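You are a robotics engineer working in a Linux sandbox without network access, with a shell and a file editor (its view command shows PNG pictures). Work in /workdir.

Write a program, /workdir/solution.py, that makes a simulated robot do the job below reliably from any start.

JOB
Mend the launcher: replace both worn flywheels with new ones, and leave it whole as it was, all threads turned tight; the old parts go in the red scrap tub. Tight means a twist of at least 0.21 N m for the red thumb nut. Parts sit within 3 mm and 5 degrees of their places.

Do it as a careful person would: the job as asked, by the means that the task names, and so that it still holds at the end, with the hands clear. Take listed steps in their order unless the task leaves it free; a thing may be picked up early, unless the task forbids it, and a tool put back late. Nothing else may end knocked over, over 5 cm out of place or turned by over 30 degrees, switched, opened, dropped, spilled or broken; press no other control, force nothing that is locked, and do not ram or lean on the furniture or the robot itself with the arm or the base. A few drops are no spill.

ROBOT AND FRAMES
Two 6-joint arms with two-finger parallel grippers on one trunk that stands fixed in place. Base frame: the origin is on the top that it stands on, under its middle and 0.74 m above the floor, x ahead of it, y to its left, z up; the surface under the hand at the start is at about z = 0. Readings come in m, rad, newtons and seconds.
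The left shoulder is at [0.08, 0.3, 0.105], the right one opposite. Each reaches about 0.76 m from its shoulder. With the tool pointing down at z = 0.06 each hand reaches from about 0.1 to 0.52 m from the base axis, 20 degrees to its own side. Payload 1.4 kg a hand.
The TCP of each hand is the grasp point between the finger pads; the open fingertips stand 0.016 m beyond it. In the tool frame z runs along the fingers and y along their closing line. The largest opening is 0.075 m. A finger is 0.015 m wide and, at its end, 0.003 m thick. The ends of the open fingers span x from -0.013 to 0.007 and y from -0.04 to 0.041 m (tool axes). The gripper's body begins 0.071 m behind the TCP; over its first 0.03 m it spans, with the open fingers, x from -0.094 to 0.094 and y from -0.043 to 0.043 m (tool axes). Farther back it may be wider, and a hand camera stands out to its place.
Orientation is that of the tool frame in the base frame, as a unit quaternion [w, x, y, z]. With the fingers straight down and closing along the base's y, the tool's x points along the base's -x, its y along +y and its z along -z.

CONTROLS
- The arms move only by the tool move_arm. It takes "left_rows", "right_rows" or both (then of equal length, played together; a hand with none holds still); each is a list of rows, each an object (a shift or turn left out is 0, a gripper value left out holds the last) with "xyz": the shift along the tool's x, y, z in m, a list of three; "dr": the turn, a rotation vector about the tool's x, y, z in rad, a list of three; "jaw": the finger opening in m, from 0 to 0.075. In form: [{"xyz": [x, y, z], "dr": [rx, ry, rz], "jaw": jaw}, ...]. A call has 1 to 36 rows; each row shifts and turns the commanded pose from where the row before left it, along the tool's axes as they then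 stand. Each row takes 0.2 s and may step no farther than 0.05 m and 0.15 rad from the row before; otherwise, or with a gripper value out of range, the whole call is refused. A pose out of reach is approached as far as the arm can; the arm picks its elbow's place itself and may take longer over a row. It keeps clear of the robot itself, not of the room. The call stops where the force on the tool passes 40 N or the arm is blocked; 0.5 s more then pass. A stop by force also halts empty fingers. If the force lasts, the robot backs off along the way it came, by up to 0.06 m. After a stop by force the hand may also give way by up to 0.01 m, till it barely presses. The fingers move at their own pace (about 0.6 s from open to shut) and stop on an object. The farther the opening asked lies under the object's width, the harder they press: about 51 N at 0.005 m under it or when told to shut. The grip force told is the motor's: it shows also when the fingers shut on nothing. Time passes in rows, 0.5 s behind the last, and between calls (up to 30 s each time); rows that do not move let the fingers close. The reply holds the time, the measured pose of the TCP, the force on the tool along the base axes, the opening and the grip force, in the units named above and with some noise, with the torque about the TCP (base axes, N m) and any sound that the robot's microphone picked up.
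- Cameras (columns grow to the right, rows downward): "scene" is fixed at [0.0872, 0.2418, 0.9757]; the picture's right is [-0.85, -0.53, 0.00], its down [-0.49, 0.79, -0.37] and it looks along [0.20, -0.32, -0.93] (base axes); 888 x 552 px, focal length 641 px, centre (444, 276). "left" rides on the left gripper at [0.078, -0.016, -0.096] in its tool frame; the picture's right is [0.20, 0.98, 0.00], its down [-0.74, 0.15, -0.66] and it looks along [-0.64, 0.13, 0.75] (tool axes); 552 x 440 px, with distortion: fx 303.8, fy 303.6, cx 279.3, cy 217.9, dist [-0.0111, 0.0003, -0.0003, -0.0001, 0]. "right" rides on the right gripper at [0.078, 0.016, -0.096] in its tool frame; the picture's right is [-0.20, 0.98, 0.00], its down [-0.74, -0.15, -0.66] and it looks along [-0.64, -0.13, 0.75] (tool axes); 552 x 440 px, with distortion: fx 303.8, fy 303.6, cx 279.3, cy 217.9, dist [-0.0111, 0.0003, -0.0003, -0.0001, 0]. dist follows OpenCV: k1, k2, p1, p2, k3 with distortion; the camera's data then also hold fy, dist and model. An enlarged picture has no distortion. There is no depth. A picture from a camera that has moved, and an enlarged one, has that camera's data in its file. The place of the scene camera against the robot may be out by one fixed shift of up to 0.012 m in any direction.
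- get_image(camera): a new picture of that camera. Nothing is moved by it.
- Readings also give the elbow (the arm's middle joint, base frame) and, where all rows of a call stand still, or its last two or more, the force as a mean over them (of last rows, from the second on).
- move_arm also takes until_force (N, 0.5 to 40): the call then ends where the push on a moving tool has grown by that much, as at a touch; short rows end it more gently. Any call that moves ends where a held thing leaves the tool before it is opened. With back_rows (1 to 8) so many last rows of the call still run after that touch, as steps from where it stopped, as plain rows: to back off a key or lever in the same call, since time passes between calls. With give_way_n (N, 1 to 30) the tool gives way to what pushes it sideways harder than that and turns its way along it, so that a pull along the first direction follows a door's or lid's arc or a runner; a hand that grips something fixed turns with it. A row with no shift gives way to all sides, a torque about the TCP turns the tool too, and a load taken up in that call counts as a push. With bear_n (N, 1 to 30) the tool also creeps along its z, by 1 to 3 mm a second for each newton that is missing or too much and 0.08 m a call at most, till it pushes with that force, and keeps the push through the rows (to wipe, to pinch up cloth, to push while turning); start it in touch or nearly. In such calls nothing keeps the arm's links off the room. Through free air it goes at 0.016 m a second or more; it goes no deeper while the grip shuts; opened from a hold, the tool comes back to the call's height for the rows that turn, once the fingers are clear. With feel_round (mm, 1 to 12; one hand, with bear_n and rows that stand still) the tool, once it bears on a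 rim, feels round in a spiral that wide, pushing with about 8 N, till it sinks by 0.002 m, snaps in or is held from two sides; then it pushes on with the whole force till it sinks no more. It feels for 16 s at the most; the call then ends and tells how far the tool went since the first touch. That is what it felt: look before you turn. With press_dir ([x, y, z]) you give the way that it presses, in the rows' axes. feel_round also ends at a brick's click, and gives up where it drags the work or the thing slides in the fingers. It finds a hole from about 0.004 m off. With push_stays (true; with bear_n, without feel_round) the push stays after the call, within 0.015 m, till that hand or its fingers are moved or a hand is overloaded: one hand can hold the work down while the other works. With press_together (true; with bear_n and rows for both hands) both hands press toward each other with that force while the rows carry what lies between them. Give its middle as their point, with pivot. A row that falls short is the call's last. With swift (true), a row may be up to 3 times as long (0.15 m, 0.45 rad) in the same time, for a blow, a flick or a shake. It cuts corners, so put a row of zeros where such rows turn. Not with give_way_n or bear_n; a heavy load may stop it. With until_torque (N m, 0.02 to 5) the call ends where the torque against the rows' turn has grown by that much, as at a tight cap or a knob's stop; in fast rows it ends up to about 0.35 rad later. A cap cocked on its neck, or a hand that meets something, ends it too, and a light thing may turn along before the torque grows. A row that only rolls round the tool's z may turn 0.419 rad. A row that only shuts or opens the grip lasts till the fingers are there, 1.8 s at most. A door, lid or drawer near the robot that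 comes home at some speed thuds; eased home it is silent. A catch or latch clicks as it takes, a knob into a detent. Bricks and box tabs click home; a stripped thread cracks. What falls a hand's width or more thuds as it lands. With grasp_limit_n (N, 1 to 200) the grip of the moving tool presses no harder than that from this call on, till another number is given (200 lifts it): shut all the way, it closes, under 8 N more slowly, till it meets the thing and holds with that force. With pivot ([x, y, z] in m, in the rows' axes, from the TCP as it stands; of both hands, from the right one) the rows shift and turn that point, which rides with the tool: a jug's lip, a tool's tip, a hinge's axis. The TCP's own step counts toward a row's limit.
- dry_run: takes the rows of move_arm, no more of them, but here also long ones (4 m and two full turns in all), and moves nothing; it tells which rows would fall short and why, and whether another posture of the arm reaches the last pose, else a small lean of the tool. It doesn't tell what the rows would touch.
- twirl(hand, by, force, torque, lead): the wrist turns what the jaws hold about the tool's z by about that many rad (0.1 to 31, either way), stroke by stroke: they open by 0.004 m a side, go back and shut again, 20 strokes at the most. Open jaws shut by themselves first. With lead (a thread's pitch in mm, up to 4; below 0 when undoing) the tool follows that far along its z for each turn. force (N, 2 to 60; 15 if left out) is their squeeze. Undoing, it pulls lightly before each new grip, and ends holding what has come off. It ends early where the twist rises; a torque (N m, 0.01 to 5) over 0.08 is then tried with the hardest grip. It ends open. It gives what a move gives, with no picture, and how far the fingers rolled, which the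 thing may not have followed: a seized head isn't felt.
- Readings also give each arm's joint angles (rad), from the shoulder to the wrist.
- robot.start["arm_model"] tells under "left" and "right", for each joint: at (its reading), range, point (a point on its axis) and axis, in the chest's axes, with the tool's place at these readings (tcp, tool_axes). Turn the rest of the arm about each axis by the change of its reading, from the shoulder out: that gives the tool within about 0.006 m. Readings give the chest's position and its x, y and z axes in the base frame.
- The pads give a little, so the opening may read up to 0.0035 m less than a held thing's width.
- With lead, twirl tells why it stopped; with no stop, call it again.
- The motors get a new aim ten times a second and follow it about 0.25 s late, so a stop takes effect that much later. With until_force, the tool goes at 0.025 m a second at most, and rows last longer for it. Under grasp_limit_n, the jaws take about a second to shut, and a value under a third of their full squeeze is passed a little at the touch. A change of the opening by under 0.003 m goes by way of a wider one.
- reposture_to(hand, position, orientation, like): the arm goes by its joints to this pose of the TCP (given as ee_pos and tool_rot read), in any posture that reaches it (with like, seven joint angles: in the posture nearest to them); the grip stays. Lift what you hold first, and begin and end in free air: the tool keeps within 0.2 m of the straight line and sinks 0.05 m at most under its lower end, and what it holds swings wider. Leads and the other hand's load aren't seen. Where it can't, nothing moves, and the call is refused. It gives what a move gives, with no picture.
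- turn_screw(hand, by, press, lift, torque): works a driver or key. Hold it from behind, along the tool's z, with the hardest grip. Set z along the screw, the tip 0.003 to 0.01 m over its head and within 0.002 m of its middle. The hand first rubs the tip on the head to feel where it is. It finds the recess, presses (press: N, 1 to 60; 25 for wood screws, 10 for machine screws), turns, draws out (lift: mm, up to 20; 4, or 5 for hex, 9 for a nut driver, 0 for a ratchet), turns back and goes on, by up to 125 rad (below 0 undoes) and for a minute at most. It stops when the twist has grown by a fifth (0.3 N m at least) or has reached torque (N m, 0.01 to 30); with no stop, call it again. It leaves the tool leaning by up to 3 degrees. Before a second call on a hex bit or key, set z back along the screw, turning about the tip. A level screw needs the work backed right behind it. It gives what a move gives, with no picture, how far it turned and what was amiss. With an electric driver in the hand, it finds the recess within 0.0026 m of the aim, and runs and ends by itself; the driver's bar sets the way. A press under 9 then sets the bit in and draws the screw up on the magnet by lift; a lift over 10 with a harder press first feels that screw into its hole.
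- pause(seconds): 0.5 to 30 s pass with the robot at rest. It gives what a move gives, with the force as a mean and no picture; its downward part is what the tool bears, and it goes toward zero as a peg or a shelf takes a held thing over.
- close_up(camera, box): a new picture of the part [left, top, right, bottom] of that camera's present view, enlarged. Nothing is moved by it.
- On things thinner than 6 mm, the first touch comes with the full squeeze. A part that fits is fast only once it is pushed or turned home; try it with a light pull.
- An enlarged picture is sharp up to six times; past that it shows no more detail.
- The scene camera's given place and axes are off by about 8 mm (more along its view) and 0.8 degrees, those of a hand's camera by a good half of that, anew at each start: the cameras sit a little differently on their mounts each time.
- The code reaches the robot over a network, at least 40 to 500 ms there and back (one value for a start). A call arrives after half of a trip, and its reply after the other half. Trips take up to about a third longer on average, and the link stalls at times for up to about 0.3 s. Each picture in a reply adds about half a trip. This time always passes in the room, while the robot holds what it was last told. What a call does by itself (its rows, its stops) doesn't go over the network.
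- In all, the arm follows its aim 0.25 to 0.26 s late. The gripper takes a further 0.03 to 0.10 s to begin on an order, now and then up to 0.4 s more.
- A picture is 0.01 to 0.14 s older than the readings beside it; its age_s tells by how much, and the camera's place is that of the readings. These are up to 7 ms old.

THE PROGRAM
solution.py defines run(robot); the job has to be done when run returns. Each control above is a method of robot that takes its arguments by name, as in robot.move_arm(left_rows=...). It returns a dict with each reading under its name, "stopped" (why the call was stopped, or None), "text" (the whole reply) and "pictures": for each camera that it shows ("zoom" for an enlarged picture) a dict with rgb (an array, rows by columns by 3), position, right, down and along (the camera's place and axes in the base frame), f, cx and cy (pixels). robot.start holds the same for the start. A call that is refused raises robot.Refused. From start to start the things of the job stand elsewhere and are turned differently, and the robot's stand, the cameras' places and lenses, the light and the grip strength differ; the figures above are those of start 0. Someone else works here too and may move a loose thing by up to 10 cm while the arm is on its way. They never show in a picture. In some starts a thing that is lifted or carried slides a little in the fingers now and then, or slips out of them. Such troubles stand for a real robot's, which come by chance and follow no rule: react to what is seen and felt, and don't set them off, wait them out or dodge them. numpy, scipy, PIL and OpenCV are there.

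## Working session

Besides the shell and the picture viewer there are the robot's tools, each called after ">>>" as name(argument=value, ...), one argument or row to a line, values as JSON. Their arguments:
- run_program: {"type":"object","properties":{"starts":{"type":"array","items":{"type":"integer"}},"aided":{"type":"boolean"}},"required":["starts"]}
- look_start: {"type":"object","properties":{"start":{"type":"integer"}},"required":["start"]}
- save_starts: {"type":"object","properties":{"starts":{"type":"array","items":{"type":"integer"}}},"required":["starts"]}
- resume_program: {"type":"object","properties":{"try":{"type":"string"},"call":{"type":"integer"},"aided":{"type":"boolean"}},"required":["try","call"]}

Start 0 reads:
t: 0.0
left_ee_pos: [0.3945, 0.2968, 0.1164]
left_tool_rot: [-0.011, -0.001, 1.0, -0.001]
left_contact_force: [-0.6, 0.0, 0.1]
left_moment: [0.03, 0.0, 0.04]
left_width: 0.075
left_grip_force: 0.0
left_joint angles: [0.007, 0.438, 0.0, 1.328, 1.398, 1.569, 0.009]
left_elbow: [0.192, 0.299, 0.344]
right_ee_pos: [0.3982, -0.2969, 0.1213]
right_tool_rot: [-0.01, -0.002, 1.0, 0.003]
right_contact_force: [0.2, 0.5, -0.5]
right_moment: [0.0, -0.02, 0.05]
right_width: 0.075
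right_grip_force: 0.1
right_joint angles: [0.007, 0.452, 0.0, 1.286, 1.422, 1.566, 0.003]
right_elbow: [0.195, -0.2989, 0.342]
chest position: [-0.0, -0.0001, 0.1051]
chest axes: [[1.0, 0.0, 0.0], [0.0, 1.0, 0.0], [0.0, 0.0, 1.0]]
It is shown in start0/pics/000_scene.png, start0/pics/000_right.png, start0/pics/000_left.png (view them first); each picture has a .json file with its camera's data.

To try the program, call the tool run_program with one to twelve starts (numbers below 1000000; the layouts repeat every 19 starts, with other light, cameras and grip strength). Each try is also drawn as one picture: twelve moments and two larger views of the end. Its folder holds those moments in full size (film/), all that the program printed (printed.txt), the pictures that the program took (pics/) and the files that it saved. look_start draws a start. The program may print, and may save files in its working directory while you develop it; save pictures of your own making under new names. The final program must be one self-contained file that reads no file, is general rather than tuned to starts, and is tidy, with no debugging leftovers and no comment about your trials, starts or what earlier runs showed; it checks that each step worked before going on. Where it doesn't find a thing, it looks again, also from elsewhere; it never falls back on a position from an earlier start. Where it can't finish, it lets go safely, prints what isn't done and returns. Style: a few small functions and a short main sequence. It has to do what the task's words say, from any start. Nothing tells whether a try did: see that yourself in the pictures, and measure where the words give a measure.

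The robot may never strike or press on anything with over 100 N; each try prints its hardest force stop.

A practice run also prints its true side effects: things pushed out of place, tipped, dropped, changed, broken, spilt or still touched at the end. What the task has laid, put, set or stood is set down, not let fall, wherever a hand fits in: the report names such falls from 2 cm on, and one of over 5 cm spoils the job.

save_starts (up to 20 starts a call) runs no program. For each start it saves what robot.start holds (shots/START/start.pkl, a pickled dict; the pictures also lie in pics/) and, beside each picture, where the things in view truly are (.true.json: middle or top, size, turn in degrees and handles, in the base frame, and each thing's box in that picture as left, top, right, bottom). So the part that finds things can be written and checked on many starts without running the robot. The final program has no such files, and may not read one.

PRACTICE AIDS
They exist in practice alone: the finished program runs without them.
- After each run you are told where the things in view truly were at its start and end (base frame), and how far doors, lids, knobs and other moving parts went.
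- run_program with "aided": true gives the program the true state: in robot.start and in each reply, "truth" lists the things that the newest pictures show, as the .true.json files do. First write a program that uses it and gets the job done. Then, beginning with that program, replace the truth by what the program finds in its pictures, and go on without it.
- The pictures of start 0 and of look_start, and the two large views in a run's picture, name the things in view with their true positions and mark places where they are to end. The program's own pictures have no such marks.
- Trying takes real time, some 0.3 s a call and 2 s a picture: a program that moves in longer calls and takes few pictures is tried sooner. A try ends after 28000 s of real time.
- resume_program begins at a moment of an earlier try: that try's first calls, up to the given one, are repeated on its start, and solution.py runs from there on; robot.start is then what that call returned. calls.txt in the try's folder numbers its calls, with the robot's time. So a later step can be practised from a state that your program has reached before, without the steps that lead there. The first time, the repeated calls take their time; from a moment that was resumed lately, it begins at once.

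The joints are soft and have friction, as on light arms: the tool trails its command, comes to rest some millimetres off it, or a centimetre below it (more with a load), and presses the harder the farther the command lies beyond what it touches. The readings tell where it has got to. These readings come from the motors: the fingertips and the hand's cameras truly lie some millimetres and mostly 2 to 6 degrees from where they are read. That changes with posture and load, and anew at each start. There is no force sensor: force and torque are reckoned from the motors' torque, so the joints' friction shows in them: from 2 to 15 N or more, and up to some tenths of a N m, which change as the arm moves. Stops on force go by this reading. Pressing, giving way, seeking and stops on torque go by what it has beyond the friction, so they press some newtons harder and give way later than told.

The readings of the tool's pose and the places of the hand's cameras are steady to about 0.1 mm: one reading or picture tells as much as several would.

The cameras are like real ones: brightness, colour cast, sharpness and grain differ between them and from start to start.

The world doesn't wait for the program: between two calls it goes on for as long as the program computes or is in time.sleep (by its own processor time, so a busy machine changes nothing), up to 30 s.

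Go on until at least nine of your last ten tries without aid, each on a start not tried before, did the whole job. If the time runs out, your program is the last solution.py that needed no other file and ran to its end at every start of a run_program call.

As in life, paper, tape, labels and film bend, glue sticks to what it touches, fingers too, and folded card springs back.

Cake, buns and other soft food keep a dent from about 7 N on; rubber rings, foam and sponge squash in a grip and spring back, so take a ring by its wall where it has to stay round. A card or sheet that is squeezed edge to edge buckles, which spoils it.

```bash
cd /workdir; ls -laR . | head -50; cat start0/pics/*.json; nproc; free -g; python3 -V
```

```text
.:
total 16
drwxr-xr-x  4 agent agent 4096 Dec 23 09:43 .
drwxr-xr-x 22 root  root  4096 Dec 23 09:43 ..
drwxr-xr-x  2 agent agent 4096 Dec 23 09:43 pics
drwxr-xr-x  3 agent agent 4096 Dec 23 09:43 start0

./pics:
total 8
drwxr-xr-x 2 agent agent 4096 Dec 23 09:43 .
drwxr-xr-x 4 agent agent 4096 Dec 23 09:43 ..

./start0:
total 12
drwxr-xr-x 3 agent agent 4096 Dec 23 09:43 .
drwxr-xr-x 4 agent agent 4096 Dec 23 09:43 ..
drwxr-xr-x 2 agent agent 4096 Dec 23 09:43 pics

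./start0/pics:
total 1300
drwxr-xr-x 2 agent agent   4096 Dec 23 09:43 .
drwxr-xr-x 3 agent agent   4096 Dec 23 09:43 ..
-rw-r--r-- 1 agent agent    277 Jan  1  1970 000_left.json
-rw-r--r-- 1 agent agent 311126 Jan  1  1970 000_left.png
-rw-r--r-- 1 agent agent    280 Jan  1  1970 000_right.json
-rw-r--r-- 1 agent agent 276296 Jan  1  1970 000_right.png
-rw-r--r-- 1 agent agent    197 Jan  1  1970 000_scene.json
-rw-r--r-- 1 agent agent 720453 Jan  1  1970 000_scene.png
{"position": [0.3185, 0.281, 0.2139], "right": [-0.2035, 0.9791, 0.0028], "down": [0.7528, 0.1546, 0.6399], "along": [0.6261, 0.1323, -0.7685], "f": 303.8, "cx": 279.3, "cy": 217.9, "fy": 303.6, "dist": [-0.0111, 0.0003, -0.0003, -0.0001, 0], "model": "radial", "age_s": 0.049}{"position": [0.3219, -0.2806, 0.2198], "right": [0.2001, 0.9798, 0.0008], "down": [0.7517, -0.1541, 0.6412], "along": [0.6284, -0.1278, -0.7674], "f": 303.8, "cx": 279.3, "cy": 217.9, "fy": 303.6, "dist": [-0.0111, 0.0003, -0.0003, -0.0001, 0], "model": "radial", "age_s": 0.045}{"position": [0.0872, 0.2418, 0.9757], "right": [-0.8495, -0.5275, 0.0], "down": [-0.4897, 0.7886, -0.372], "along": [0.1962, -0.316, -0.9282], "f": 640.9, "cx": 444.0, "cy": 276.0, "age_s": 0.084}2
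               total        used        free      shared  buff/cache   available
Mem:               3           0           3           0           0           3
Swap:              0           0           0
Python 3.13.15
```

View /workdir/start0/pics/000_scene.png

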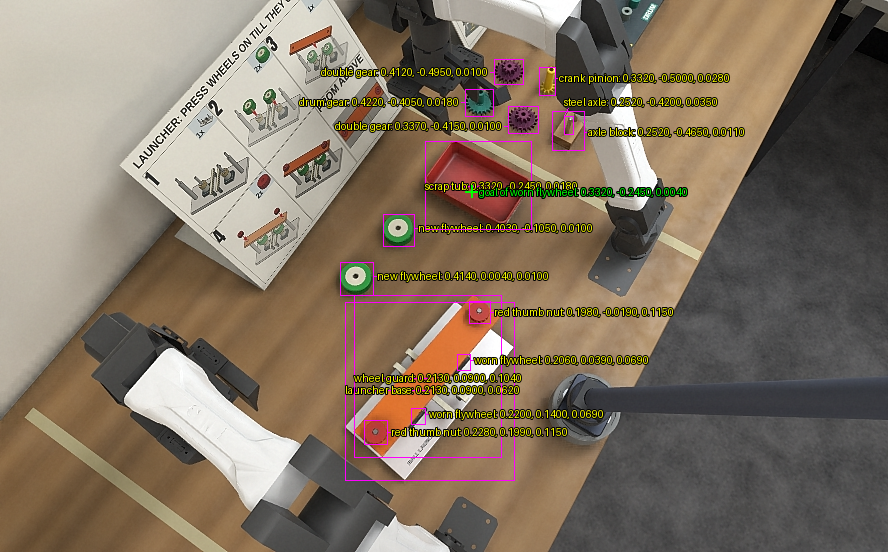

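View /workdir/start0/pics/000_right.png

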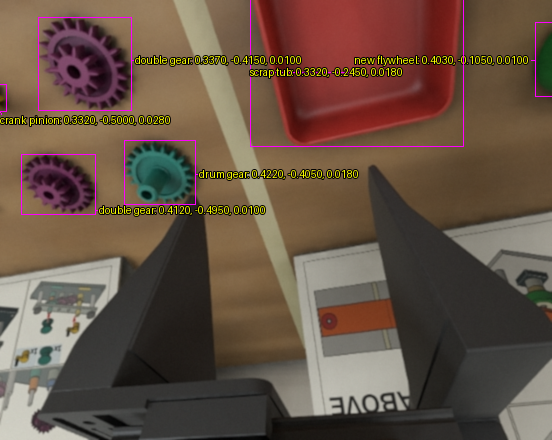

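View /workdir/start0/pics/000_left.png

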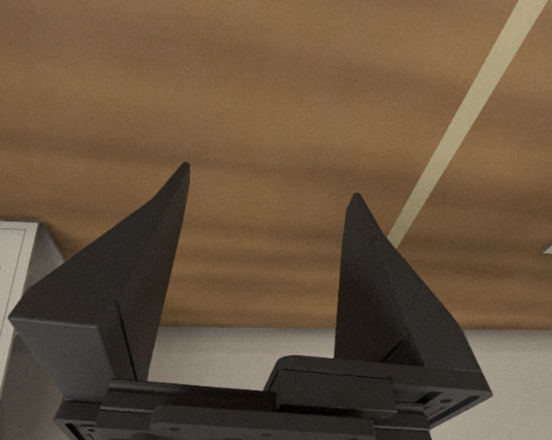

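>>> save_starts(
  starts=[0,1,2,3,4,5,6,7,8,9,10,11,12,13,14,15,16,17,18],
)

```text
shots/0: start.pkl, pics/000_scene.true.json, pics/000_right.true.json, pics/000_left.true.json
shots/1: start.pkl, pics/000_scene.true.json, pics/000_right.true.json, pics/000_left.true.json
shots/2: start.pkl, pics/000_scene.true.json, pics/000_right.true.json, pics/000_left.true.json
shots/3: start.pkl, pics/000_scene.true.json, pics/000_right.true.json, pics/000_left.true.json
shots/4: start.pkl, pics/000_scene.true.json, pics/000_right.true.json, pics/000_left.true.json
shots/5: start.pkl, pics/000_scene.true.json, pics/000_right.true.json, pics/000_left.true.json
shots/6: start.pkl, pics/000_scene.true.json, pics/000_right.true.json, pics/000_left.true.json
shots/7: start.pkl, pics/000_scene.true.json, pics/000_right.true.json, pics/000_left.true.json
shots/8: start.pkl, pics/000_scene.true.json, pics/000_right.true.json, pics/000_left.true.json
shots/9: start.pkl, pics/000_scene.true.json, pics/000_right.true.json, pics/000_left.true.json
shots/10: start.pkl, pics/000_scene.true.json, pics/000_right.true.json, pics/000_left.true.json
shots/11: start.pkl, pics/000_scene.true.json, pics/000_right.true.json, pics/000_left.true.json
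shots/12: start.pkl, pics/000_scene.true.json, pics/000_right.true.json, pics/000_left.true.json
shots/13: start.pkl, pics/000_scene.true.json, pics/000_right.true.json, pics/000_left.true.json
shots/14: start.pkl, pics/000_scene.true.json, pics/000_right.true.json, pics/000_left.true.json
shots/15: start.pkl, pics/000_scene.true.json, pics/000_right.true.json, pics/000_left.true.json
shots/16: start.pkl, pics/000_scene.true.json, pics/000_right.true.json, pics/000_left.true.json
shots/17: start.pkl, pics/000_scene.true.json, pics/000_right.true.json, pics/000_left.true.json
shots/18: start.pkl, pics/000_scene.true.json, pics/000_right.true.json, pics/000_left.true.json
```

```bash
cd /workdir; ls -la shots/0 shots/0/pics; cat shots/0/pics/000_scene.true.json; echo; python3 -c "
import pickle
s=pickle.load(open('shots/0/start.pkl','rb'))
for k,v in s.items():
    if k=='pictures':
        for c,p in v.items():
            print(c,{a:(b if a!='rgb' else b.shape) for a,b in p.items()})
    else: print(k,':',v)
"; pip list 2>/dev/null
```

```text
shots/0:
total 2876
drwxr-xr-x  3 agent agent    4096 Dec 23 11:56 .
drwxr-xr-x 21 agent agent    4096 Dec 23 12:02 ..
drwxr-xr-x  2 agent agent    4096 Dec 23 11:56 pics
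-rw-r--r--  1 agent agent 2932676 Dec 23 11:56 start.pkl

shots/0/pics:
total 1336
drwxr-xr-x 2 agent agent   4096 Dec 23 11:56 .
drwxr-xr-x 3 agent agent   4096 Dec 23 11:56 ..
-rw-r--r-- 1 agent agent    277 Jan  1  1970 000_left.json
-rw-r--r-- 1 agent agent 338139 Jan  1  1970 000_left.png
-rw-r--r-- 1 agent agent   2252 Jan  1  1970 000_left.true.json
-rw-r--r-- 1 agent agent    280 Jan  1  1970 000_right.json
-rw-r--r-- 1 agent agent 277203 Jan  1  1970 000_right.png
-rw-r--r-- 1 agent agent   2415 Jan  1  1970 000_right.true.json
-rw-r--r-- 1 agent agent    197 Jan  1  1970 000_scene.json
-rw-r--r-- 1 agent agent 716082 Jan  1  1970 000_scene.png
-rw-r--r-- 1 agent agent   2682 Jan  1  1970 000_scene.true.json
{"time_s": 0.0, "things": [{"name": "launcher base", "centre": [0.213, 0.09, 0.062], "size": [0.26, 0.12, 0.124], "yaw": -98.0, "tilt": 0, "foot_top_z": [0.0, 0.124], "box": [345, 302, 514, 480]}, {"name": "wheel guard", "centre": [0.213, 0.09, 0.104], "size": [0.256, 0.052, 0.008], "yaw": -98.0, "tilt": 0, "foot_top_z": [0.1, 0.108], "box": [354, 295, 501, 457]}, {"name": "new flywheel", "centre": [0.403, -0.105, 0.01], "size": [0.052, 0.052, 0.02], "yaw": -115.0, "tilt": 0, "foot_top_z": [0.0, 0.02], "box": [383, 214, 414, 246]}, {"name": "new flywheel", "centre": [0.414, 0.004, 0.01], "size": [0.052, 0.052, 0.02], "yaw": -38.0, "tilt": 0, "foot_top_z": [0.0, 0.02], "box": [340, 262, 373, 295]}, {"name": "red thumb nut", "centre": [0.228, 0.199, 0.115], "size": [0.03, 0.03, 0.014], "yaw": -98.0, "tilt": 0, "foot_top_z": [0.108, 0.122], "box": [364, 420, 387, 444]}, {"name": "red thumb nut", "centre": [0.198, -0.019, 0.115], "size": [0.03, 0.03, 0.014], "yaw": -98.0, "tilt": 0, "foot_top_z": [0.108, 0.122], "box": [469, 301, 490, 323]}, {"name": "worn flywheel",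 "centre": [0.22, 0.14, 0.069], "size": [0.052, 0.052, 0.02], "yaw": -98.0, "tilt": 0, "foot_top_z": [0.059, 0.079], "box": [411, 408, 425, 424]}, {"name": "worn flywheel", "centre": [0.206, 0.039, 0.069], "size": [0.052, 0.052, 0.02], "yaw": -98.0, "tilt": 0, "foot_top_z": [0.059, 0.079], "box": [457, 354, 470, 370]}, {"name": "red scrap tub", "top": [0.332, -0.245, 0.004], "size": [0.086, 0.146], "yaw": -90.0}, {"name": "scrap tub", "centre": [0.332, -0.245, 0.018], "size": [0.1, 0.16, 0.035], "yaw": -90.0, "tilt": 0, "foot_top_z": [0.0, 0.035], "box": [425, 141, 531, 229]}, {"name": "drum gear", "centre": [0.422, -0.405, 0.018], "size": [0.054, 0.054, 0.035], "yaw": -79.0, "tilt": 0, "foot_top_z": [0.0, 0.035], "box": [465, 89, 493, 116]}, {"name": "double gear", "centre": [0.337, -0.415, 0.01], "size": [0.054, 0.054, 0.019], "yaw": -73.0, "tilt": 0, "foot_top_z": [0.0, 0.019], "box": [508, 106, 538, 133]}, {"name": "steel axle", "centre": [0.252, -0.42, 0.035], "size": [0.008, 0.008, 0.06], "yaw": -90.0, "tilt": 0, "foot_top_z": [0.005, 0.065], "box": [564, 116, 573, 134]}, {"name": "double gear", "centre": [0.412, -0.495, 0.01], "size": [0.054, 0.054, 0.019], "yaw": -56.0, "tilt": 0, "foot_top_z": [0.0, 0.019], "box": [494, 59, 523, 84]}, {"name": "crank pinion", "centre": [0.332, -0.5, 0.028], "size": [0.03, 0.028, 0.055], "yaw": -90.0, "tilt": 0, "foot_top_z": [0.0, 0.055], "box": [539, 67, 555, 95]}, {"name": "axle block", "centre": [0.252, -0.465, 0.011], "size": [0.124, 0.036, 0.022], "yaw": -90.0, "tilt": 0, "foot_top_z": [0.0, 0.022], "box": [552, 111, 584, 150]}]}
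stopped : None
text : t: 0.0
left_ee_pos: [0.3945, 0.2968, 0.1164]
left_tool_rot: [-0.011, -0.001, 1.0, -0.001]
left_contact_force: [-0.6, 0.0, 0.1]
left_moment: [0.03, 0.0, 0.04]
left_width: 0.075
left_grip_force: 0.0
left_joint angles: [0.007, 0.438, 0.0, 1.328, 1.398, 1.569, 0.009]
left_elbow: [0.192, 0.299, 0.344]
right_ee_pos: [0.3982, -0.2969, 0.1213]
right_tool_rot: [-0.01, -0.002, 1.0, 0.003]
right_contact_force: [0.2, 0.5, -0.5]
right_moment: [0.0, -0.02, 0.05]
right_width: 0.075
right_grip_force: 0.1
right_joint angles: [0.007, 0.452, 0.0, 1.286, 1.422, 1.566, 0.003]
right_elbow: [0.195, -0.2989, 0.342]
chest position: [-0.0, -0.0001, 0.1051]
chest axes: [[1.0, 0.0, 0.0], [0.0, 1.0, 0.0], [0.0, 0.0, 1.0]]
t : 0.0
left_ee_pos : [0.3945, 0.2968, 0.1164]
left_tool_rot : [-0.011, -0.001, 1.0, -0.001]
left_contact_force : [-0.6, 0.0, 0.1]
left_moment : [0.03, 0.0, 0.04]
left_width : 0.075
left_grip_force : 0.0
left_joint angles : [0.007, 0.438, 0.0, 1.328, 1.398, 1.569, 0.009]
left_elbow : [0.192, 0.299, 0.344]
right_ee_pos : [0.3982, -0.2969, 0.1213]
right_tool_rot : [-0.01, -0.002, 1.0, 0.003]
right_contact_force : [0.2, 0.5, -0.5]
right_moment : [0.0, -0.02, 0.05]
right_width : 0.075
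right_grip_force : 0.1
right_joint angles : [0.007, 0.452, 0.0, 1.286, 1.422, 1.566, 0.003]
right_elbow : [0.195, -0.2989, 0.342]
chest position : [-0.0, -0.0001, 0.1051]
chest axes : [[1.0, 0.0, 0.0], [0.0, 1.0, 0.0], [0.0, 0.0, 1.0]]
scene {'position': array([0.0872, 0.2418, 0.9757]), 'right': array([-0.8495, -0.5275,  0.    ]), 'down': array([-0.4897,  0.7886, -0.372 ]), 'along': array([ 0.1962, -0.316 , -0.9282]), 'f': 640.9, 'cx': 444.0, 'cy': 276.0, 'age_s': 0.084, 'rgb': (552, 888, 3)}
right {'position': array([ 0.3219, -0.2806,  0.2198]), 'right': array([2.001e-01, 9.798e-01, 8.000e-04]), 'down': array([ 0.7517, -0.1541,  0.6412]), 'along': array([ 0.6284, -0.1278, -0.7674]), 'f': 303.8, 'cx': 279.3, 'cy': 217.9, 'fy': 303.6, 'dist': array([-0.0111,  0.0003, -0.0003, -0.0001,  0.    ]), 'model': 'radial', 'age_s': 0.045, 'rgb': (440, 552, 3)}
left {'position': array([0.3185, 0.281 , 0.2139]), 'right': array([-0.2035,  0.9791,  0.0028]), 'down': array([0.7528, 0.1546, 0.6399]), 'along': array([ 0.6261,  0.1323, -0.7685]), 'f': 303.8, 'cx': 279.3, 'cy': 217.9, 'fy': 303.6, 'dist': array([-0.0111,  0.0003, -0.0003, -0.0001,  0.    ]), 'model': 'radial', 'age_s': 0.049, 'rgb': (440, 552, 3)}
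arm_model : {'left': {'at': [0.00698, 0.43738, 0.0, 1.32785, 1.39836, 1.56853, 0.00803], 'range': [[-2.58309, 3.01942], [-1.53589, 2.05949], [0.0, 0.0], [0.03491, 3.05433], [-1.53589, 1.53589], [0.03491, 3.10669], [-2.05949, 2.05949]], 'point': [[0.06, 0.3, -0.0409], [0.08, 0.2998, 0.0], [0.08, 0.2998, 0.0], [0.1918, 0.299, 0.2392], [0.4438, 0.2973, 0.2507], [0.4816, 0.297, 0.1759], [0.4414, 0.2972, 0.1414]], 'axis': [[0.0, 0.0, -1.0], [0.0071, 1.0, 0.0], [0.0, 0.0, 0.0], [0.0071, 1.0, 0.0], [0.0071, 1.0, 0.0], [0.9997, -0.0071, -0.022], [0.022, 0.0021, 0.9998]], 'slides': [False, False, False, False, False, False, False], 'tcp': [0.3945, 0.2969, 0.0114], 'tool_axes': [[-0.9998, -0.0009, 0.022], [-0.0009, 1.0, -0.0021], [-0.022, -0.0021, -0.9998]]}, 'right': {'at': [0.00681, 0.45239, 0.0, 1.28648, 1.42244, 1.56608, 0.00384], 'range': [[-2.58309, 3.01942], [-1.53589, 2.05949], [0.0, 0.0], [0.03491, 3.05433], [-1.53589, 1.53589], [0.03491, 3.10669], [-2.05949, 2.05949]], 'point': [[0.06, -0.3, -0.0409], [0.08, -0.2998, 0.0], [0.08, -0.2998, 0.0], [0.1954, -0.2991, 0.2375], [0.447, -0.2973, 0.2557], [0.485, -0.2971, 0.1809], [0.4448, -0.2972, 0.1464]], 'axis': [[0.0, 0.0, 1.0], [-0.0068, 1.0, 0.0], [0.0, 0.0, 0.0], [-0.0068, 1.0, 0.0], [-0.0068, 1.0, 0.0], [-0.9998, -0.0068, 0.0196], [-0.0197, 0.0045, -0.9998]], 'slides': [False, False, False, False, False, False, False], 'tcp': [0.3982, -0.2968, 0.0163], 'tool_axes': [[-0.9998, -0.003, 0.0197], [-0.0029, 1.0, 0.0046], [-0.0197, 0.0045, -0.9998]]}}
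```

```bash
cd /workdir; python3 -c "
import json,pickle
import numpy as np
for i in range(19):
    t=json.load(open(f'shots/{i}/pics/000_scene.true.json'))['things']
    s=pickle.load(open(f'shots/{i}/start.pkl','rb'))
    print('---',i, s['left_ee_pos'], s['right_ee_pos'], s['pictures']['scene']['position'], s['pictures']['scene']['along'], s['pictures']['scene']['f'], s['chest position'])
    for x in t:
        if x['name'] in ('launcher base','new flywheel','scrap tub','wheel guard','red thumb nut','worn flywheel'):
            print('   ',x['name'],x.get('centre'),x['size'],x['yaw'])
    print('    others',[ (x['name'],x.get('centre')) for x in t if x['name'] not in ('launcher base','new flywheel','scrap tub','wheel guard','red thumb nut','worn flywheel','red scrap tub')])
"
python3 -c "
from PIL import Image
for k in range(5):
    im=Image.new('RGB',(888*2,552*2))
    for j in range(4):
        i=k*4+j
        if i<19: im.paste(Image.open(f'/workdir/shots/{i}/pics/000_scene.png'),((j%2)*888,(j//2)*552))
    im.save(f'/tmp/m{k}.png')
"
```

```text
--- 0 [0.3945, 0.2968, 0.1164] [0.3982, -0.2969, 0.1213] [0.0872 0.2418 0.9757] [ 0.1962 -0.316  -0.9282] 640.9 [-0.0, -0.0001, 0.1051]
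    launcher base [0.213, 0.09, 0.062] [0.26, 0.12, 0.124] -98.0
    wheel guard [0.213, 0.09, 0.104] [0.256, 0.052, 0.008] -98.0
    new flywheel [0.403, -0.105, 0.01] [0.052, 0.052, 0.02] -115.0
    new flywheel [0.414, 0.004, 0.01] [0.052, 0.052, 0.02] -38.0
    red thumb nut [0.228, 0.199, 0.115] [0.03, 0.03, 0.014] -98.0
    red thumb nut [0.198, -0.019, 0.115] [0.03, 0.03, 0.014] -98.0
    worn flywheel [0.22, 0.14, 0.069] [0.052, 0.052, 0.02] -98.0
    worn flywheel [0.206, 0.039, 0.069] [0.052, 0.052, 0.02] -98.0
    scrap tub [0.332, -0.245, 0.018] [0.1, 0.16, 0.035] -90.0
    others [('drum gear', [0.422, -0.405, 0.018]), ('double gear', [0.337, -0.415, 0.01]), ('steel axle', [0.252, -0.42, 0.035]), ('double gear', [0.412, -0.495, 0.01]), ('crank pinion', [0.332, -0.5, 0.028]), ('axle block', [0.252, -0.465, 0.011])]
--- 1 [0.3962, 0.2965, 0.1173] [0.3969, -0.2969, 0.1218] [-0.2405 -0.4067  0.6758] [ 0.5375  0.6011 -0.5914] 758.3 [-0.0001, 0.0001, 0.105]
    launcher base [0.406, 0.108, 0.062] [0.26, 0.12, 0.124] -98.0
    wheel guard [0.406, 0.108, 0.104] [0.256, 0.052, 0.008] -98.0
    new flywheel [0.276, 0.355, 0.01] [0.052, 0.052, 0.02] 54.0
    new flywheel [0.379, 0.312, 0.01] [0.052, 0.052, 0.02] 33.0
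    red thumb nut [0.422, 0.217, 0.115] [0.03, 0.03, 0.014] -98.0
    red thumb nut [0.39, -0.001, 0.115] [0.03, 0.03, 0.014] -98.0
    worn flywheel [0.413, 0.158, 0.069] [0.052, 0.052, 0.02] -98.0
    worn flywheel [0.398, 0.058, 0.069] [0.052, 0.052, 0.02] -98.0
    scrap tub [0.332, -0.145, 0.018] [0.1, 0.16, 0.035] -90.0
    others [('drum gear', [0.422, -0.305, 0.018]), ('double gear', [0.337, -0.315, 0.01]), ('double gear', [0.412, -0.395, 0.01]), ('crank pinion', [0.332, -0.4, 0.028]), ('bearing bridge', [0.402, -0.6, 0.016]), ('bridge rest', [0.402, -0.6, 0.006])]
--- 2 [0.3975, 0.2965, 0.1052] [0.3974, -0.2985, 0.1218] [ 0.0219 -0.0796  0.9908] [ 0.266   0.1002 -0.9587] 758.3 [0.0001, 0.0001, 0.1049]
    launcher base [0.288, -0.002, 0.062] [0.26, 0.12, 0.124] -133.0
    wheel guard [0.288, -0.002, 0.104] [0.256, 0.052, 0.008] -133.0
    new flywheel [0.223, 0.22, 0.01] [0.052, 0.052, 0.02] 49.0
    new flywheel [0.341, 0.22, 0.01] [0.052, 0.052, 0.02] -100.0
    red thumb nut [0.364, 0.078, 0.115] [0.03, 0.03, 0.014] -133.0
    red thumb nut [0.213, -0.082, 0.115] [0.03, 0.03, 0.014] -133.0
    worn flywheel [0.324, 0.035, 0.069] [0.052, 0.052, 0.02] -133.0
    worn flywheel [0.253, -0.039, 0.069] [0.052, 0.052, 0.02] -133.0
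    scrap tub [0.332, -0.245, 0.018] [0.1, 0.16, 0.035] -90.0
    others [('drum gear', [0.422, -0.405, 0.018]), ('double gear', [0.337, -0.415, 0.01]), ('double gear', [0.412, -0.495, 0.01]), ('axle block', [0.252, -0.465, 0.011]), ('steel axle', [0.252, -0.48, 0.035]), ('launcher leaflet', [0.61, -0.141, 0.133])]
--- 3 [0.384, 0.2219, 0.1397] [0.3984, -0.2967, 0.1275] [-0.2144  0.4153  0.7006] [ 0.5245 -0.6267 -0.5763] 758.3 [-0.0, 0.0001, 0.105]
    launcher base [0.382, -0.302, 0.062] [0.26, 0.12, 0.124] -82.0
    wheel guard [0.382, -0.302, 0.104] [0.256, 0.052, 0.008] -82.0
    new flywheel [0.196, -0.118, 0.01] [0.052, 0.052, 0.02] -171.0
    new flywheel [0.424, -0.047, 0.01] [0.052, 0.052, 0.02] 70.0
    red thumb nut [0.366, -0.193, 0.115] [0.03, 0.03, 0.014] -82.0
    red thumb nut [0.398, -0.411, 0.115] [0.03, 0.03, 0.014] -82.0
    worn flywheel [0.375, -0.252, 0.069] [0.052, 0.052, 0.02] -82.0
    worn flywheel [0.39, -0.353, 0.069] [0.052, 0.052, 0.02] -82.0
    scrap tub [0.332, -0.545, 0.018] [0.1, 0.16, 0.035] -90.0
    others [('launcher leaflet', [0.601, -0.247, 0.133]), ('drum gear', [0.422, -0.705, 0.018])]
--- 4 [0.3958, 0.2968, 0.1169] [0.3971, -0.2967, 0.1221] [-0.0853  0.0333  0.9111] [ 0.3699 -0.0222 -0.9288] 755.6 [-0.0, -0.0, 0.105]
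    launcher base [0.226, 0.075, 0.062] [0.26, 0.12, 0.124] -87.0
    wheel guard [0.226, 0.075, 0.104] [0.256, 0.052, 0.008] -87.0
    new flywheel [0.364, -0.034, 0.01] [0.052, 0.052, 0.02] 74.0
    new flywheel [0.361, 0.072, 0.01] [0.052, 0.052, 0.02] -40.0
    red thumb nut [0.221, 0.185, 0.115] [0.03, 0.03, 0.014] -87.0
    red thumb nut [0.231, -0.035, 0.115] [0.03, 0.03, 0.014] -87.0
    worn flywheel [0.224, 0.126, 0.069] [0.052, 0.052, 0.02] -87.0
    worn flywheel [0.228, 0.024, 0.069] [0.052, 0.052, 0.02] -87.0
    scrap tub [0.282, -0.195, 0.018] [0.1, 0.16, 0.035] -90.0
    others [('drum gear', [0.372, -0.355, 0.018]), ('double gear', [0.287, -0.365, 0.01]), ('double gear', [0.362, -0.445, 0.01]), ('axle block', [0.202, -0.415, 0.011]), ('steel axle', [0.202, -0.46, 0.035]), ('launcher leaflet', [0.536, -0.048, 0.133])]
--- 5 [0.3961, 0.2966, 0.1167] [0.398, -0.2962, 0.1218] [0.0747 0.1071 0.9403] [ 0.2184 -0.0472 -0.9747] 589.4 [-0.0, 0.0, 0.1052]
    launcher base [0.227, 0.077, 0.062] [0.26, 0.12, 0.124] -89.0
    wheel guard [0.227, 0.077, 0.104] [0.256, 0.052, 0.008] -89.0
    new flywheel [0.395, -0.013, 0.01] [0.052, 0.052, 0.02] -178.0
    new flywheel [0.368, 0.216, 0.01] [0.052, 0.052, 0.02] -145.0
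    red thumb nut [0.224, 0.187, 0.115] [0.03, 0.03, 0.014] -89.0
    red thumb nut [0.229, -0.033, 0.115] [0.03, 0.03, 0.014] -89.0
    worn flywheel [0.225, 0.128, 0.069] [0.052, 0.052, 0.02] -89.0
    worn flywheel [0.228, 0.026, 0.069] [0.052, 0.052, 0.02] -89.0
    others [('drum gear', [0.422, -0.305, 0.018]), ('double gear', [0.337, -0.315, 0.01]), ('double gear', [0.412, -0.395, 0.01]), ('crank pinion', [0.332, -0.4, 0.028]), ('steel axle', [0.252, -0.32, 0.035]), ('steel axle', [0.252, -0.35, 0.035]), ('steel axle', [0.252, -0.38, 0.035])]
--- 6 [0.3967, 0.2966, 0.1171] [0.3949, -0.2965, 0.1226] [0.0604 0.7636 0.2989] [ 0.275  -0.9322 -0.2354] 758.3 [-0.0001, -0.0001, 0.1051]
    launcher base [0.291, 0.057, 0.062] [0.26, 0.12, 0.124] -99.0
    wheel guard [0.291, 0.057, 0.104] [0.256, 0.052, 0.008] -99.0
    new flywheel [0.382, 0.289, 0.01] [0.052, 0.052, 0.02] -155.0
    new flywheel [0.427, 0.113, 0.01] [0.052, 0.052, 0.02] -167.0
    red thumb nut [0.308, 0.165, 0.115] [0.03, 0.03, 0.014] -99.0
    red thumb nut [0.275, -0.052, 0.115] [0.03, 0.03, 0.014] -99.0
    worn flywheel [0.299, 0.107, 0.069] [0.052, 0.052, 0.02] -99.0
    worn flywheel [0.284, 0.006, 0.069] [0.052, 0.052, 0.02] -99.0
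    scrap tub [0.332, -0.145, 0.018] [0.1, 0.16, 0.035] -90.0
    others [('drum gear', [0.422, -0.305, 0.018]), ('double gear', [0.337, -0.315, 0.01]), ('double gear', [0.412, -0.395, 0.01]), ('crank pinion', [0.332, -0.4, 0.028]), ('axle block', [0.252, -0.365, 0.011]), ('bearing bridge', [0.402, -0.6, 0.016]), ('bridge rest', [0.402, -0.6, 0.006])]
--- 7 [0.3984, 0.2965, 0.1168] [0.3965, -0.2967, 0.1223] [-0.4072  0.867   1.307 ] [ 0.4165 -0.5442 -0.7283] 758.3 [-0.0002, -0.0001, 0.1047]
    launcher base [0.235, -0.004, 0.062] [0.26, 0.12, 0.124] -104.0
    wheel guard [0.235, -0.004, 0.104] [0.256, 0.052, 0.008] -104.0
    new flywheel [0.386, -0.027, 0.01] [0.052, 0.052, 0.02] 179.0
    new flywheel [0.31, 0.218, 0.01] [0.052, 0.052, 0.02] -174.0
    red thumb nut [0.262, 0.102, 0.115] [0.03, 0.03, 0.014] -104.0
    red thumb nut [0.207, -0.111, 0.115] [0.03, 0.03, 0.014] -104.0
    worn flywheel [0.247, 0.045, 0.069] [0.052, 0.052, 0.02] -104.0
    worn flywheel [0.222, -0.054, 0.069] [0.052, 0.052, 0.02] -104.0
    scrap tub [0.332, -0.245, 0.018] [0.1, 0.16, 0.035] -90.0
    others [('drum gear', [0.422, -0.405, 0.018]), ('double gear', [0.337, -0.415, 0.01]), ('steel axle', [0.252, -0.42, 0.035]), ('steel axle', [0.252, -0.45, 0.035]), ('double gear', [0.412, -0.495, 0.01]), ('crank pinion', [0.332, -0.5, 0.028])]
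--- 8 [0.3927, 0.2969, 0.118] [0.3964, -0.2971, 0.1226] [-0.973  -1.2999  1.19  ] [ 0.5997  0.6351 -0.4868] 758.3 [0.0001, 0.0002, 0.1051]
    launcher base [0.226, 0.064, 0.062] [0.26, 0.12, 0.124] -80.0
    wheel guard [0.226, 0.064, 0.104] [0.256, 0.052, 0.008] -80.0
    new flywheel [0.396, 0.155, 0.01] [0.052, 0.052, 0.02] -17.0
    new flywheel [0.259, 0.369, 0.01] [0.052, 0.052, 0.02] -79.0
    red thumb nut [0.206, 0.172, 0.115] [0.03, 0.03, 0.014] -80.0
    red thumb nut [0.246, -0.044, 0.115] [0.03, 0.03, 0.014] -80.0
    worn flywheel [0.217, 0.114, 0.069] [0.052, 0.052, 0.02] -80.0
    worn flywheel [0.235, 0.014, 0.069] [0.052, 0.052, 0.02] -80.0
    others [('drum gear', [0.422, -0.305, 0.018]), ('double gear', [0.337, -0.315, 0.01]), ('double gear', [0.412, -0.395, 0.01]), ('crank pinion', [0.332, -0.4, 0.028]), ('steel axle', [0.252, -0.32, 0.035]), ('steel axle', [0.252, -0.35, 0.035]), ('steel axle', [0.252, -0.38, 0.035]), ('axle block', [0.252, -0.365, 0.011])]
--- 9 [0.3966, 0.2965, 0.1179] [0.3928, -0.2966, 0.1236] [-0.0942 -0.4108  0.8098] [ 0.3746  0.573  -0.7289] 758.3 [-0.0, 0.0001, 0.1049]
    launcher base [0.262, 0.085, 0.062] [0.26, 0.12, 0.124] -58.0
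    wheel guard [0.262, 0.085, 0.104] [0.256, 0.052, 0.008] -58.0
    new flywheel [0.425, 0.238, 0.01] [0.052, 0.052, 0.02] -1.0
    new flywheel [0.437, 0.358, 0.01] [0.052, 0.052, 0.02] -97.0
    red thumb nut [0.204, 0.178, 0.115] [0.03, 0.03, 0.014] -58.0
    red thumb nut [0.32, -0.008, 0.115] [0.03, 0.03, 0.014] -58.0
    worn flywheel [0.235, 0.128, 0.069] [0.052, 0.052, 0.02] -58.0
    worn flywheel [0.289, 0.042, 0.069] [0.052, 0.052, 0.02] -58.0
    scrap tub [0.332, -0.145, 0.018] [0.1, 0.16, 0.035] -90.0
    others [('drum gear', [0.422, -0.305, 0.018]), ('double gear', [0.337, -0.315, 0.01]), ('double gear', [0.412, -0.395, 0.01]), ('crank pinion', [0.332, -0.4, 0.028]), ('launcher leaflet', [0.593, 0.128, 0.133]), ('bearing bridge', [0.402, -0.6, 0.016]), ('bridge rest', [0.402, -0.6, 0.006])]
--- 10 [0.3934, 0.2967, 0.1185] [0.3971, -0.2966, 0.122] [0.1445 0.2235 0.9539] [ 0.1087 -0.2938 -0.9497] 640.6 [0.0002, 0.0001, 0.1051]
    launcher base [0.227, -0.011, 0.062] [0.26, 0.12, 0.124] -108.0
    wheel guard [0.227, -0.011, 0.104] [0.256, 0.052, 0.008] -108.0
    new flywheel [0.414, -0.063, 0.01] [0.052, 0.052, 0.02] -63.0
    new flywheel [0.203, 0.217, 0.01] [0.052, 0.052, 0.02] 124.0
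    red thumb nut [0.26, 0.093, 0.115] [0.03, 0.03, 0.014] -108.0
    red thumb nut [0.193, -0.116, 0.115] [0.03, 0.03, 0.014] -108.0
    worn flywheel [0.242, 0.037, 0.069] [0.052, 0.052, 0.02] -108.0
    worn flywheel [0.211, -0.06, 0.069] [0.052, 0.052, 0.02] -108.0
    scrap tub [0.332, -0.245, 0.018] [0.1, 0.16, 0.035] -90.0
    others [('drum gear', [0.422, -0.405, 0.018]), ('double gear', [0.337, -0.415, 0.01]), ('steel axle', [0.252, -0.42, 0.035]), ('steel axle', [0.252, -0.45, 0.035]), ('double gear', [0.412, -0.495, 0.01]), ('crank pinion', [0.332, -0.5, 0.028])]
--- 11 [0.3969, 0.297, 0.1169] [0.3963, -0.297, 0.1219] [ 0.0589 -0.0634  0.9667] [ 0.2946  0.1944 -0.9356] 758.3 [-0.0001, 0.0, 0.105]
    launcher base [0.373, 0.072, 0.062] [0.26, 0.12, 0.124] -73.0
    wheel guard [0.373, 0.072, 0.104] [0.256, 0.052, 0.008] -73.0
    new flywheel [0.283, 0.308, 0.01] [0.052, 0.052, 0.02] 115.0
    new flywheel [0.449, 0.279, 0.01] [0.052, 0.052, 0.02] 156.0
    red thumb nut [0.341, 0.178, 0.115] [0.03, 0.03, 0.014] -73.0
    red thumb nut [0.405, -0.033, 0.115] [0.03, 0.03, 0.014] -73.0
    worn flywheel [0.359, 0.121, 0.069] [0.052, 0.052, 0.02] -73.0
    worn flywheel [0.388, 0.024, 0.069] [0.052, 0.052, 0.02] -73.0
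    scrap tub [0.332, -0.145, 0.018] [0.1, 0.16, 0.035] -90.0
    others [('drum gear', [0.422, -0.305, 0.018]), ('double gear', [0.337, -0.315, 0.01]), ('double gear', [0.412, -0.395, 0.01]), ('crank pinion', [0.332, -0.4, 0.028]), ('steel axle', [0.252, -0.32, 0.035]), ('axle block', [0.252, -0.365, 0.011])]
--- 12 [0.3964, 0.2967, 0.1169] [0.3964, -0.2972, 0.122] [-0.0839 -1.1827  0.5771] [ 0.2677  0.8896 -0.3702] 758.3 [0.0, 0.0002, 0.1049]
    launcher base [0.3, -0.076, 0.062] [0.26, 0.12, 0.124] -31.0
    wheel guard [0.3, -0.076, 0.104] [0.256, 0.052, 0.008] -31.0
    new flywheel [0.158, 0.156, 0.01] [0.052, 0.052, 0.02] -126.0
    new flywheel [0.401, 0.118, 0.01] [0.052, 0.052, 0.02] 122.0
    red thumb nut [0.394, -0.132, 0.115] [0.03, 0.03, 0.014] -31.0
    worn flywheel [0.256, -0.05, 0.069] [0.052, 0.052, 0.02] -31.0
    worn flywheel [0.344, -0.102, 0.069] [0.052, 0.052, 0.02] -31.0
    scrap tub [0.332, -0.345, 0.018] [0.1, 0.16, 0.035] -90.0
    others [('launcher leaflet', [0.574, -0.221, 0.133]), ('drum gear', [0.422, -0.505, 0.018]), ('double gear', [0.337, -0.515, 0.01]), ('steel axle', [0.252, -0.52, 0.035]), ('steel axle', [0.252, -0.55, 0.035]), ('double gear', [0.412, -0.595, 0.01]), ('axle block', [0.252, -0.565, 0.011])]
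--- 13 [0.3983, 0.2969, 0.1114] [0.3969, -0.2963, 0.1217] [-0.1647 -0.361   0.7688] [ 0.4102  0.5575 -0.7217] 758.3 [-0.0001, -0.0001, 0.1051]
    launcher base [0.337, 0.088, 0.062] [0.26, 0.12, 0.124] -65.0
    wheel guard [0.337, 0.088, 0.104] [0.256, 0.052, 0.008] -65.0
    new flywheel [0.262, 0.382, 0.01] [0.052, 0.052, 0.02] -124.0
    new flywheel [0.319, 0.297, 0.01] [0.052, 0.052, 0.02] 101.0
    red thumb nut [0.289, 0.188, 0.115] [0.03, 0.03, 0.014] -65.0
    red thumb nut [0.384, -0.011, 0.115] [0.03, 0.03, 0.014] -65.0
    worn flywheel [0.315, 0.134, 0.069] [0.052, 0.052, 0.02] -65.0
    worn flywheel [0.359, 0.042, 0.069] [0.052, 0.052, 0.02] -65.0
    scrap tub [0.332, -0.145, 0.018] [0.1, 0.16, 0.035] -90.0
    others [('drum gear', [0.422, -0.305, 0.018]), ('double gear', [0.337, -0.315, 0.01]), ('double gear', [0.412, -0.395, 0.01]), ('crank pinion', [0.332, -0.4, 0.028]), ('launcher leaflet', [0.568, 0.154, 0.133]), ('bearing bridge', [0.402, -0.6, 0.016])]
--- 14 [0.3976, 0.2964, 0.1186] [0.3963, -0.2971, 0.1215] [-0.0174 -0.0812  0.951 ] [ 0.3524  0.0841 -0.9321] 758.3 [0.0002, -0.0001, 0.1049]
    launcher base [0.276, 0.068, 0.062] [0.26, 0.12, 0.124] -68.0
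    wheel guard [0.276, 0.068, 0.104] [0.256, 0.052, 0.008] -68.0
    new flywheel [0.44, 0.016, 0.01] [0.052, 0.052, 0.02] 0.0
    new flywheel [0.3, 0.3, 0.01] [0.052, 0.052, 0.02] -56.0
    red thumb nut [0.235, 0.17, 0.115] [0.03, 0.03, 0.014] -68.0
    red thumb nut [0.317, -0.034, 0.115] [0.03, 0.03, 0.014] -68.0
    worn flywheel [0.257, 0.115, 0.069] [0.052, 0.052, 0.02] -68.0
    worn flywheel [0.295, 0.021, 0.069] [0.052, 0.052, 0.02] -68.0
    scrap tub [0.332, -0.245, 0.018] [0.1, 0.16, 0.035] -90.0
    others [('drum gear', [0.422, -0.405, 0.018]), ('double gear', [0.337, -0.415, 0.01]), ('double gear', [0.412, -0.495, 0.01]), ('crank pinion', [0.332, -0.5, 0.028]), ('axle block', [0.252, -0.465, 0.011]), ('steel axle', [0.252, -0.48, 0.035])]
--- 15 [0.396, 0.2967, 0.117] [0.3969, -0.297, 0.1218] [ 0.0428 -0.0087  0.9656] [ 0.2614  0.0432 -0.9643] 742.4 [0.0001, -0.0001, 0.105]
    launcher base [0.268, 0.047, 0.062] [0.26, 0.12, 0.124] -75.0
    wheel guard [0.268, 0.047, 0.104] [0.256, 0.052, 0.008] -75.0
    new flywheel [0.276, 0.253, 0.01] [0.052, 0.052, 0.02] 128.0
    new flywheel [0.431, 0.193, 0.01] [0.052, 0.052, 0.02] 95.0
    red thumb nut [0.24, 0.153, 0.115] [0.03, 0.03, 0.014] -75.0
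    red thumb nut [0.296, -0.06, 0.115] [0.03, 0.03, 0.014] -75.0
    worn flywheel [0.255, 0.096, 0.069] [0.052, 0.052, 0.02] -75.0
    worn flywheel [0.281, -0.003, 0.069] [0.052, 0.052, 0.02] -75.0
    scrap tub [0.332, -0.245, 0.018] [0.1, 0.16, 0.035] -90.0
    others [('drum gear', [0.422, -0.405, 0.018]), ('double gear', [0.337, -0.415, 0.01]), ('double gear', [0.412, -0.495, 0.01]), ('crank pinion', [0.332, -0.5, 0.028]), ('axle block', [0.252, -0.465, 0.011]), ('launcher leaflet', [0.578, 0.075, 0.133])]
--- 16 [0.3961, 0.2965, 0.1166] [0.3967, -0.2966, 0.1218] [-0.2785 -0.4734  0.5727] [ 0.6622  0.5741 -0.4815] 758.3 [0.0, -0.0001, 0.1049]
    launcher base [0.247, 0.086, 0.062] [0.26, 0.12, 0.124] -72.0
    wheel guard [0.247, 0.086, 0.104] [0.256, 0.052, 0.008] -72.0
    new flywheel [0.412, 0.009, 0.01] [0.052, 0.052, 0.02] 46.0
    new flywheel [0.249, 0.29, 0.01] [0.052, 0.052, 0.02] 53.0
    red thumb nut [0.213, 0.191, 0.115] [0.03, 0.03, 0.014] -72.0
    red thumb nut [0.282, -0.018, 0.115] [0.03, 0.03, 0.014] -72.0
    worn flywheel [0.231, 0.135, 0.069] [0.052, 0.052, 0.02] -72.0
    worn flywheel [0.263, 0.038, 0.069] [0.052, 0.052, 0.02] -72.0
    others [('drum gear', [0.422, -0.305, 0.018]), ('double gear', [0.337, -0.315, 0.01]), ('double gear', [0.412, -0.395, 0.01]), ('crank pinion', [0.332, -0.4, 0.028]), ('steel axle', [0.252, -0.32, 0.035]), ('steel axle', [0.252, -0.35, 0.035]), ('axle block', [0.252, -0.365, 0.011])]
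--- 17 [0.3964, 0.2965, 0.1165] [0.398, -0.2964, 0.1217] [0.0056 0.785  0.3315] [ 0.4446 -0.8656 -0.2306] 758.3 [-0.0, 0.0001, 0.1048]
    launcher base [0.383, 0.064, 0.062] [0.26, 0.12, 0.124] -94.0
    wheel guard [0.383, 0.064, 0.104] [0.256, 0.052, 0.008] -94.0
    new flywheel [0.452, 0.342, 0.01] [0.052, 0.052, 0.02] -74.0
    new flywheel [0.243, 0.06, 0.01] [0.052, 0.052, 0.02] -153.0
    red thumb nut [0.39, 0.173, 0.115] [0.03, 0.03, 0.014] -94.0
    red thumb nut [0.376, -0.046, 0.115] [0.03, 0.03, 0.014] -94.0
    worn flywheel [0.386, 0.115, 0.069] [0.052, 0.052, 0.02] -94.0
    worn flywheel [0.38, 0.013, 0.069] [0.052, 0.052, 0.02] -94.0
    scrap tub [0.332, -0.145, 0.018] [0.1, 0.16, 0.035] -90.0
    others [('drum gear', [0.422, -0.305, 0.018]), ('double gear', [0.337, -0.315, 0.01]), ('double gear', [0.412, -0.395, 0.01]), ('crank pinion', [0.332, -0.4, 0.028]), ('steel axle', [0.252, -0.38, 0.035]), ('axle block', [0.252, -0.365, 0.011]), ('steel axle', [0.252, -0.41, 0.035])]
--- 18 [0.397, 0.2964, 0.1169] [0.397, -0.2964, 0.1222] [-0.1286  0.1742  0.9732] [ 0.3089 -0.122  -0.9432] 514.3 [-0.0001, 0.0, 0.1049]
    launcher base [0.263, 0.056, 0.062] [0.26, 0.12, 0.124] -124.0
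    wheel guard [0.263, 0.056, 0.104] [0.256, 0.052, 0.008] -124.0
    new flywheel [0.045, 0.152, 0.01] [0.052, 0.052, 0.02] 111.0
    new flywheel [0.18, 0.312, 0.01] [0.052, 0.052, 0.02] -82.0
    red thumb nut [0.324, 0.148, 0.115] [0.03, 0.03, 0.014] -124.0
    red thumb nut [0.201, -0.035, 0.115] [0.03, 0.03, 0.014] -124.0
    worn flywheel [0.291, 0.099, 0.069] [0.052, 0.052, 0.02] -124.0
    worn flywheel [0.234, 0.014, 0.069] [0.052, 0.052, 0.02] -124.0
    scrap tub [0.282, -0.195, 0.018] [0.1, 0.16, 0.035] -90.0
    others [('drum gear', [0.372, -0.355, 0.018]), ('double gear', [0.287, -0.365, 0.01]), ('double gear', [0.362, -0.445, 0.01]), ('axle block', [0.202, -0.415, 0.011]), ('launcher leaflet', [0.567, -0.008, 0.133]), ('bearing bridge', [0.352, -0.65, 0.016])]
```

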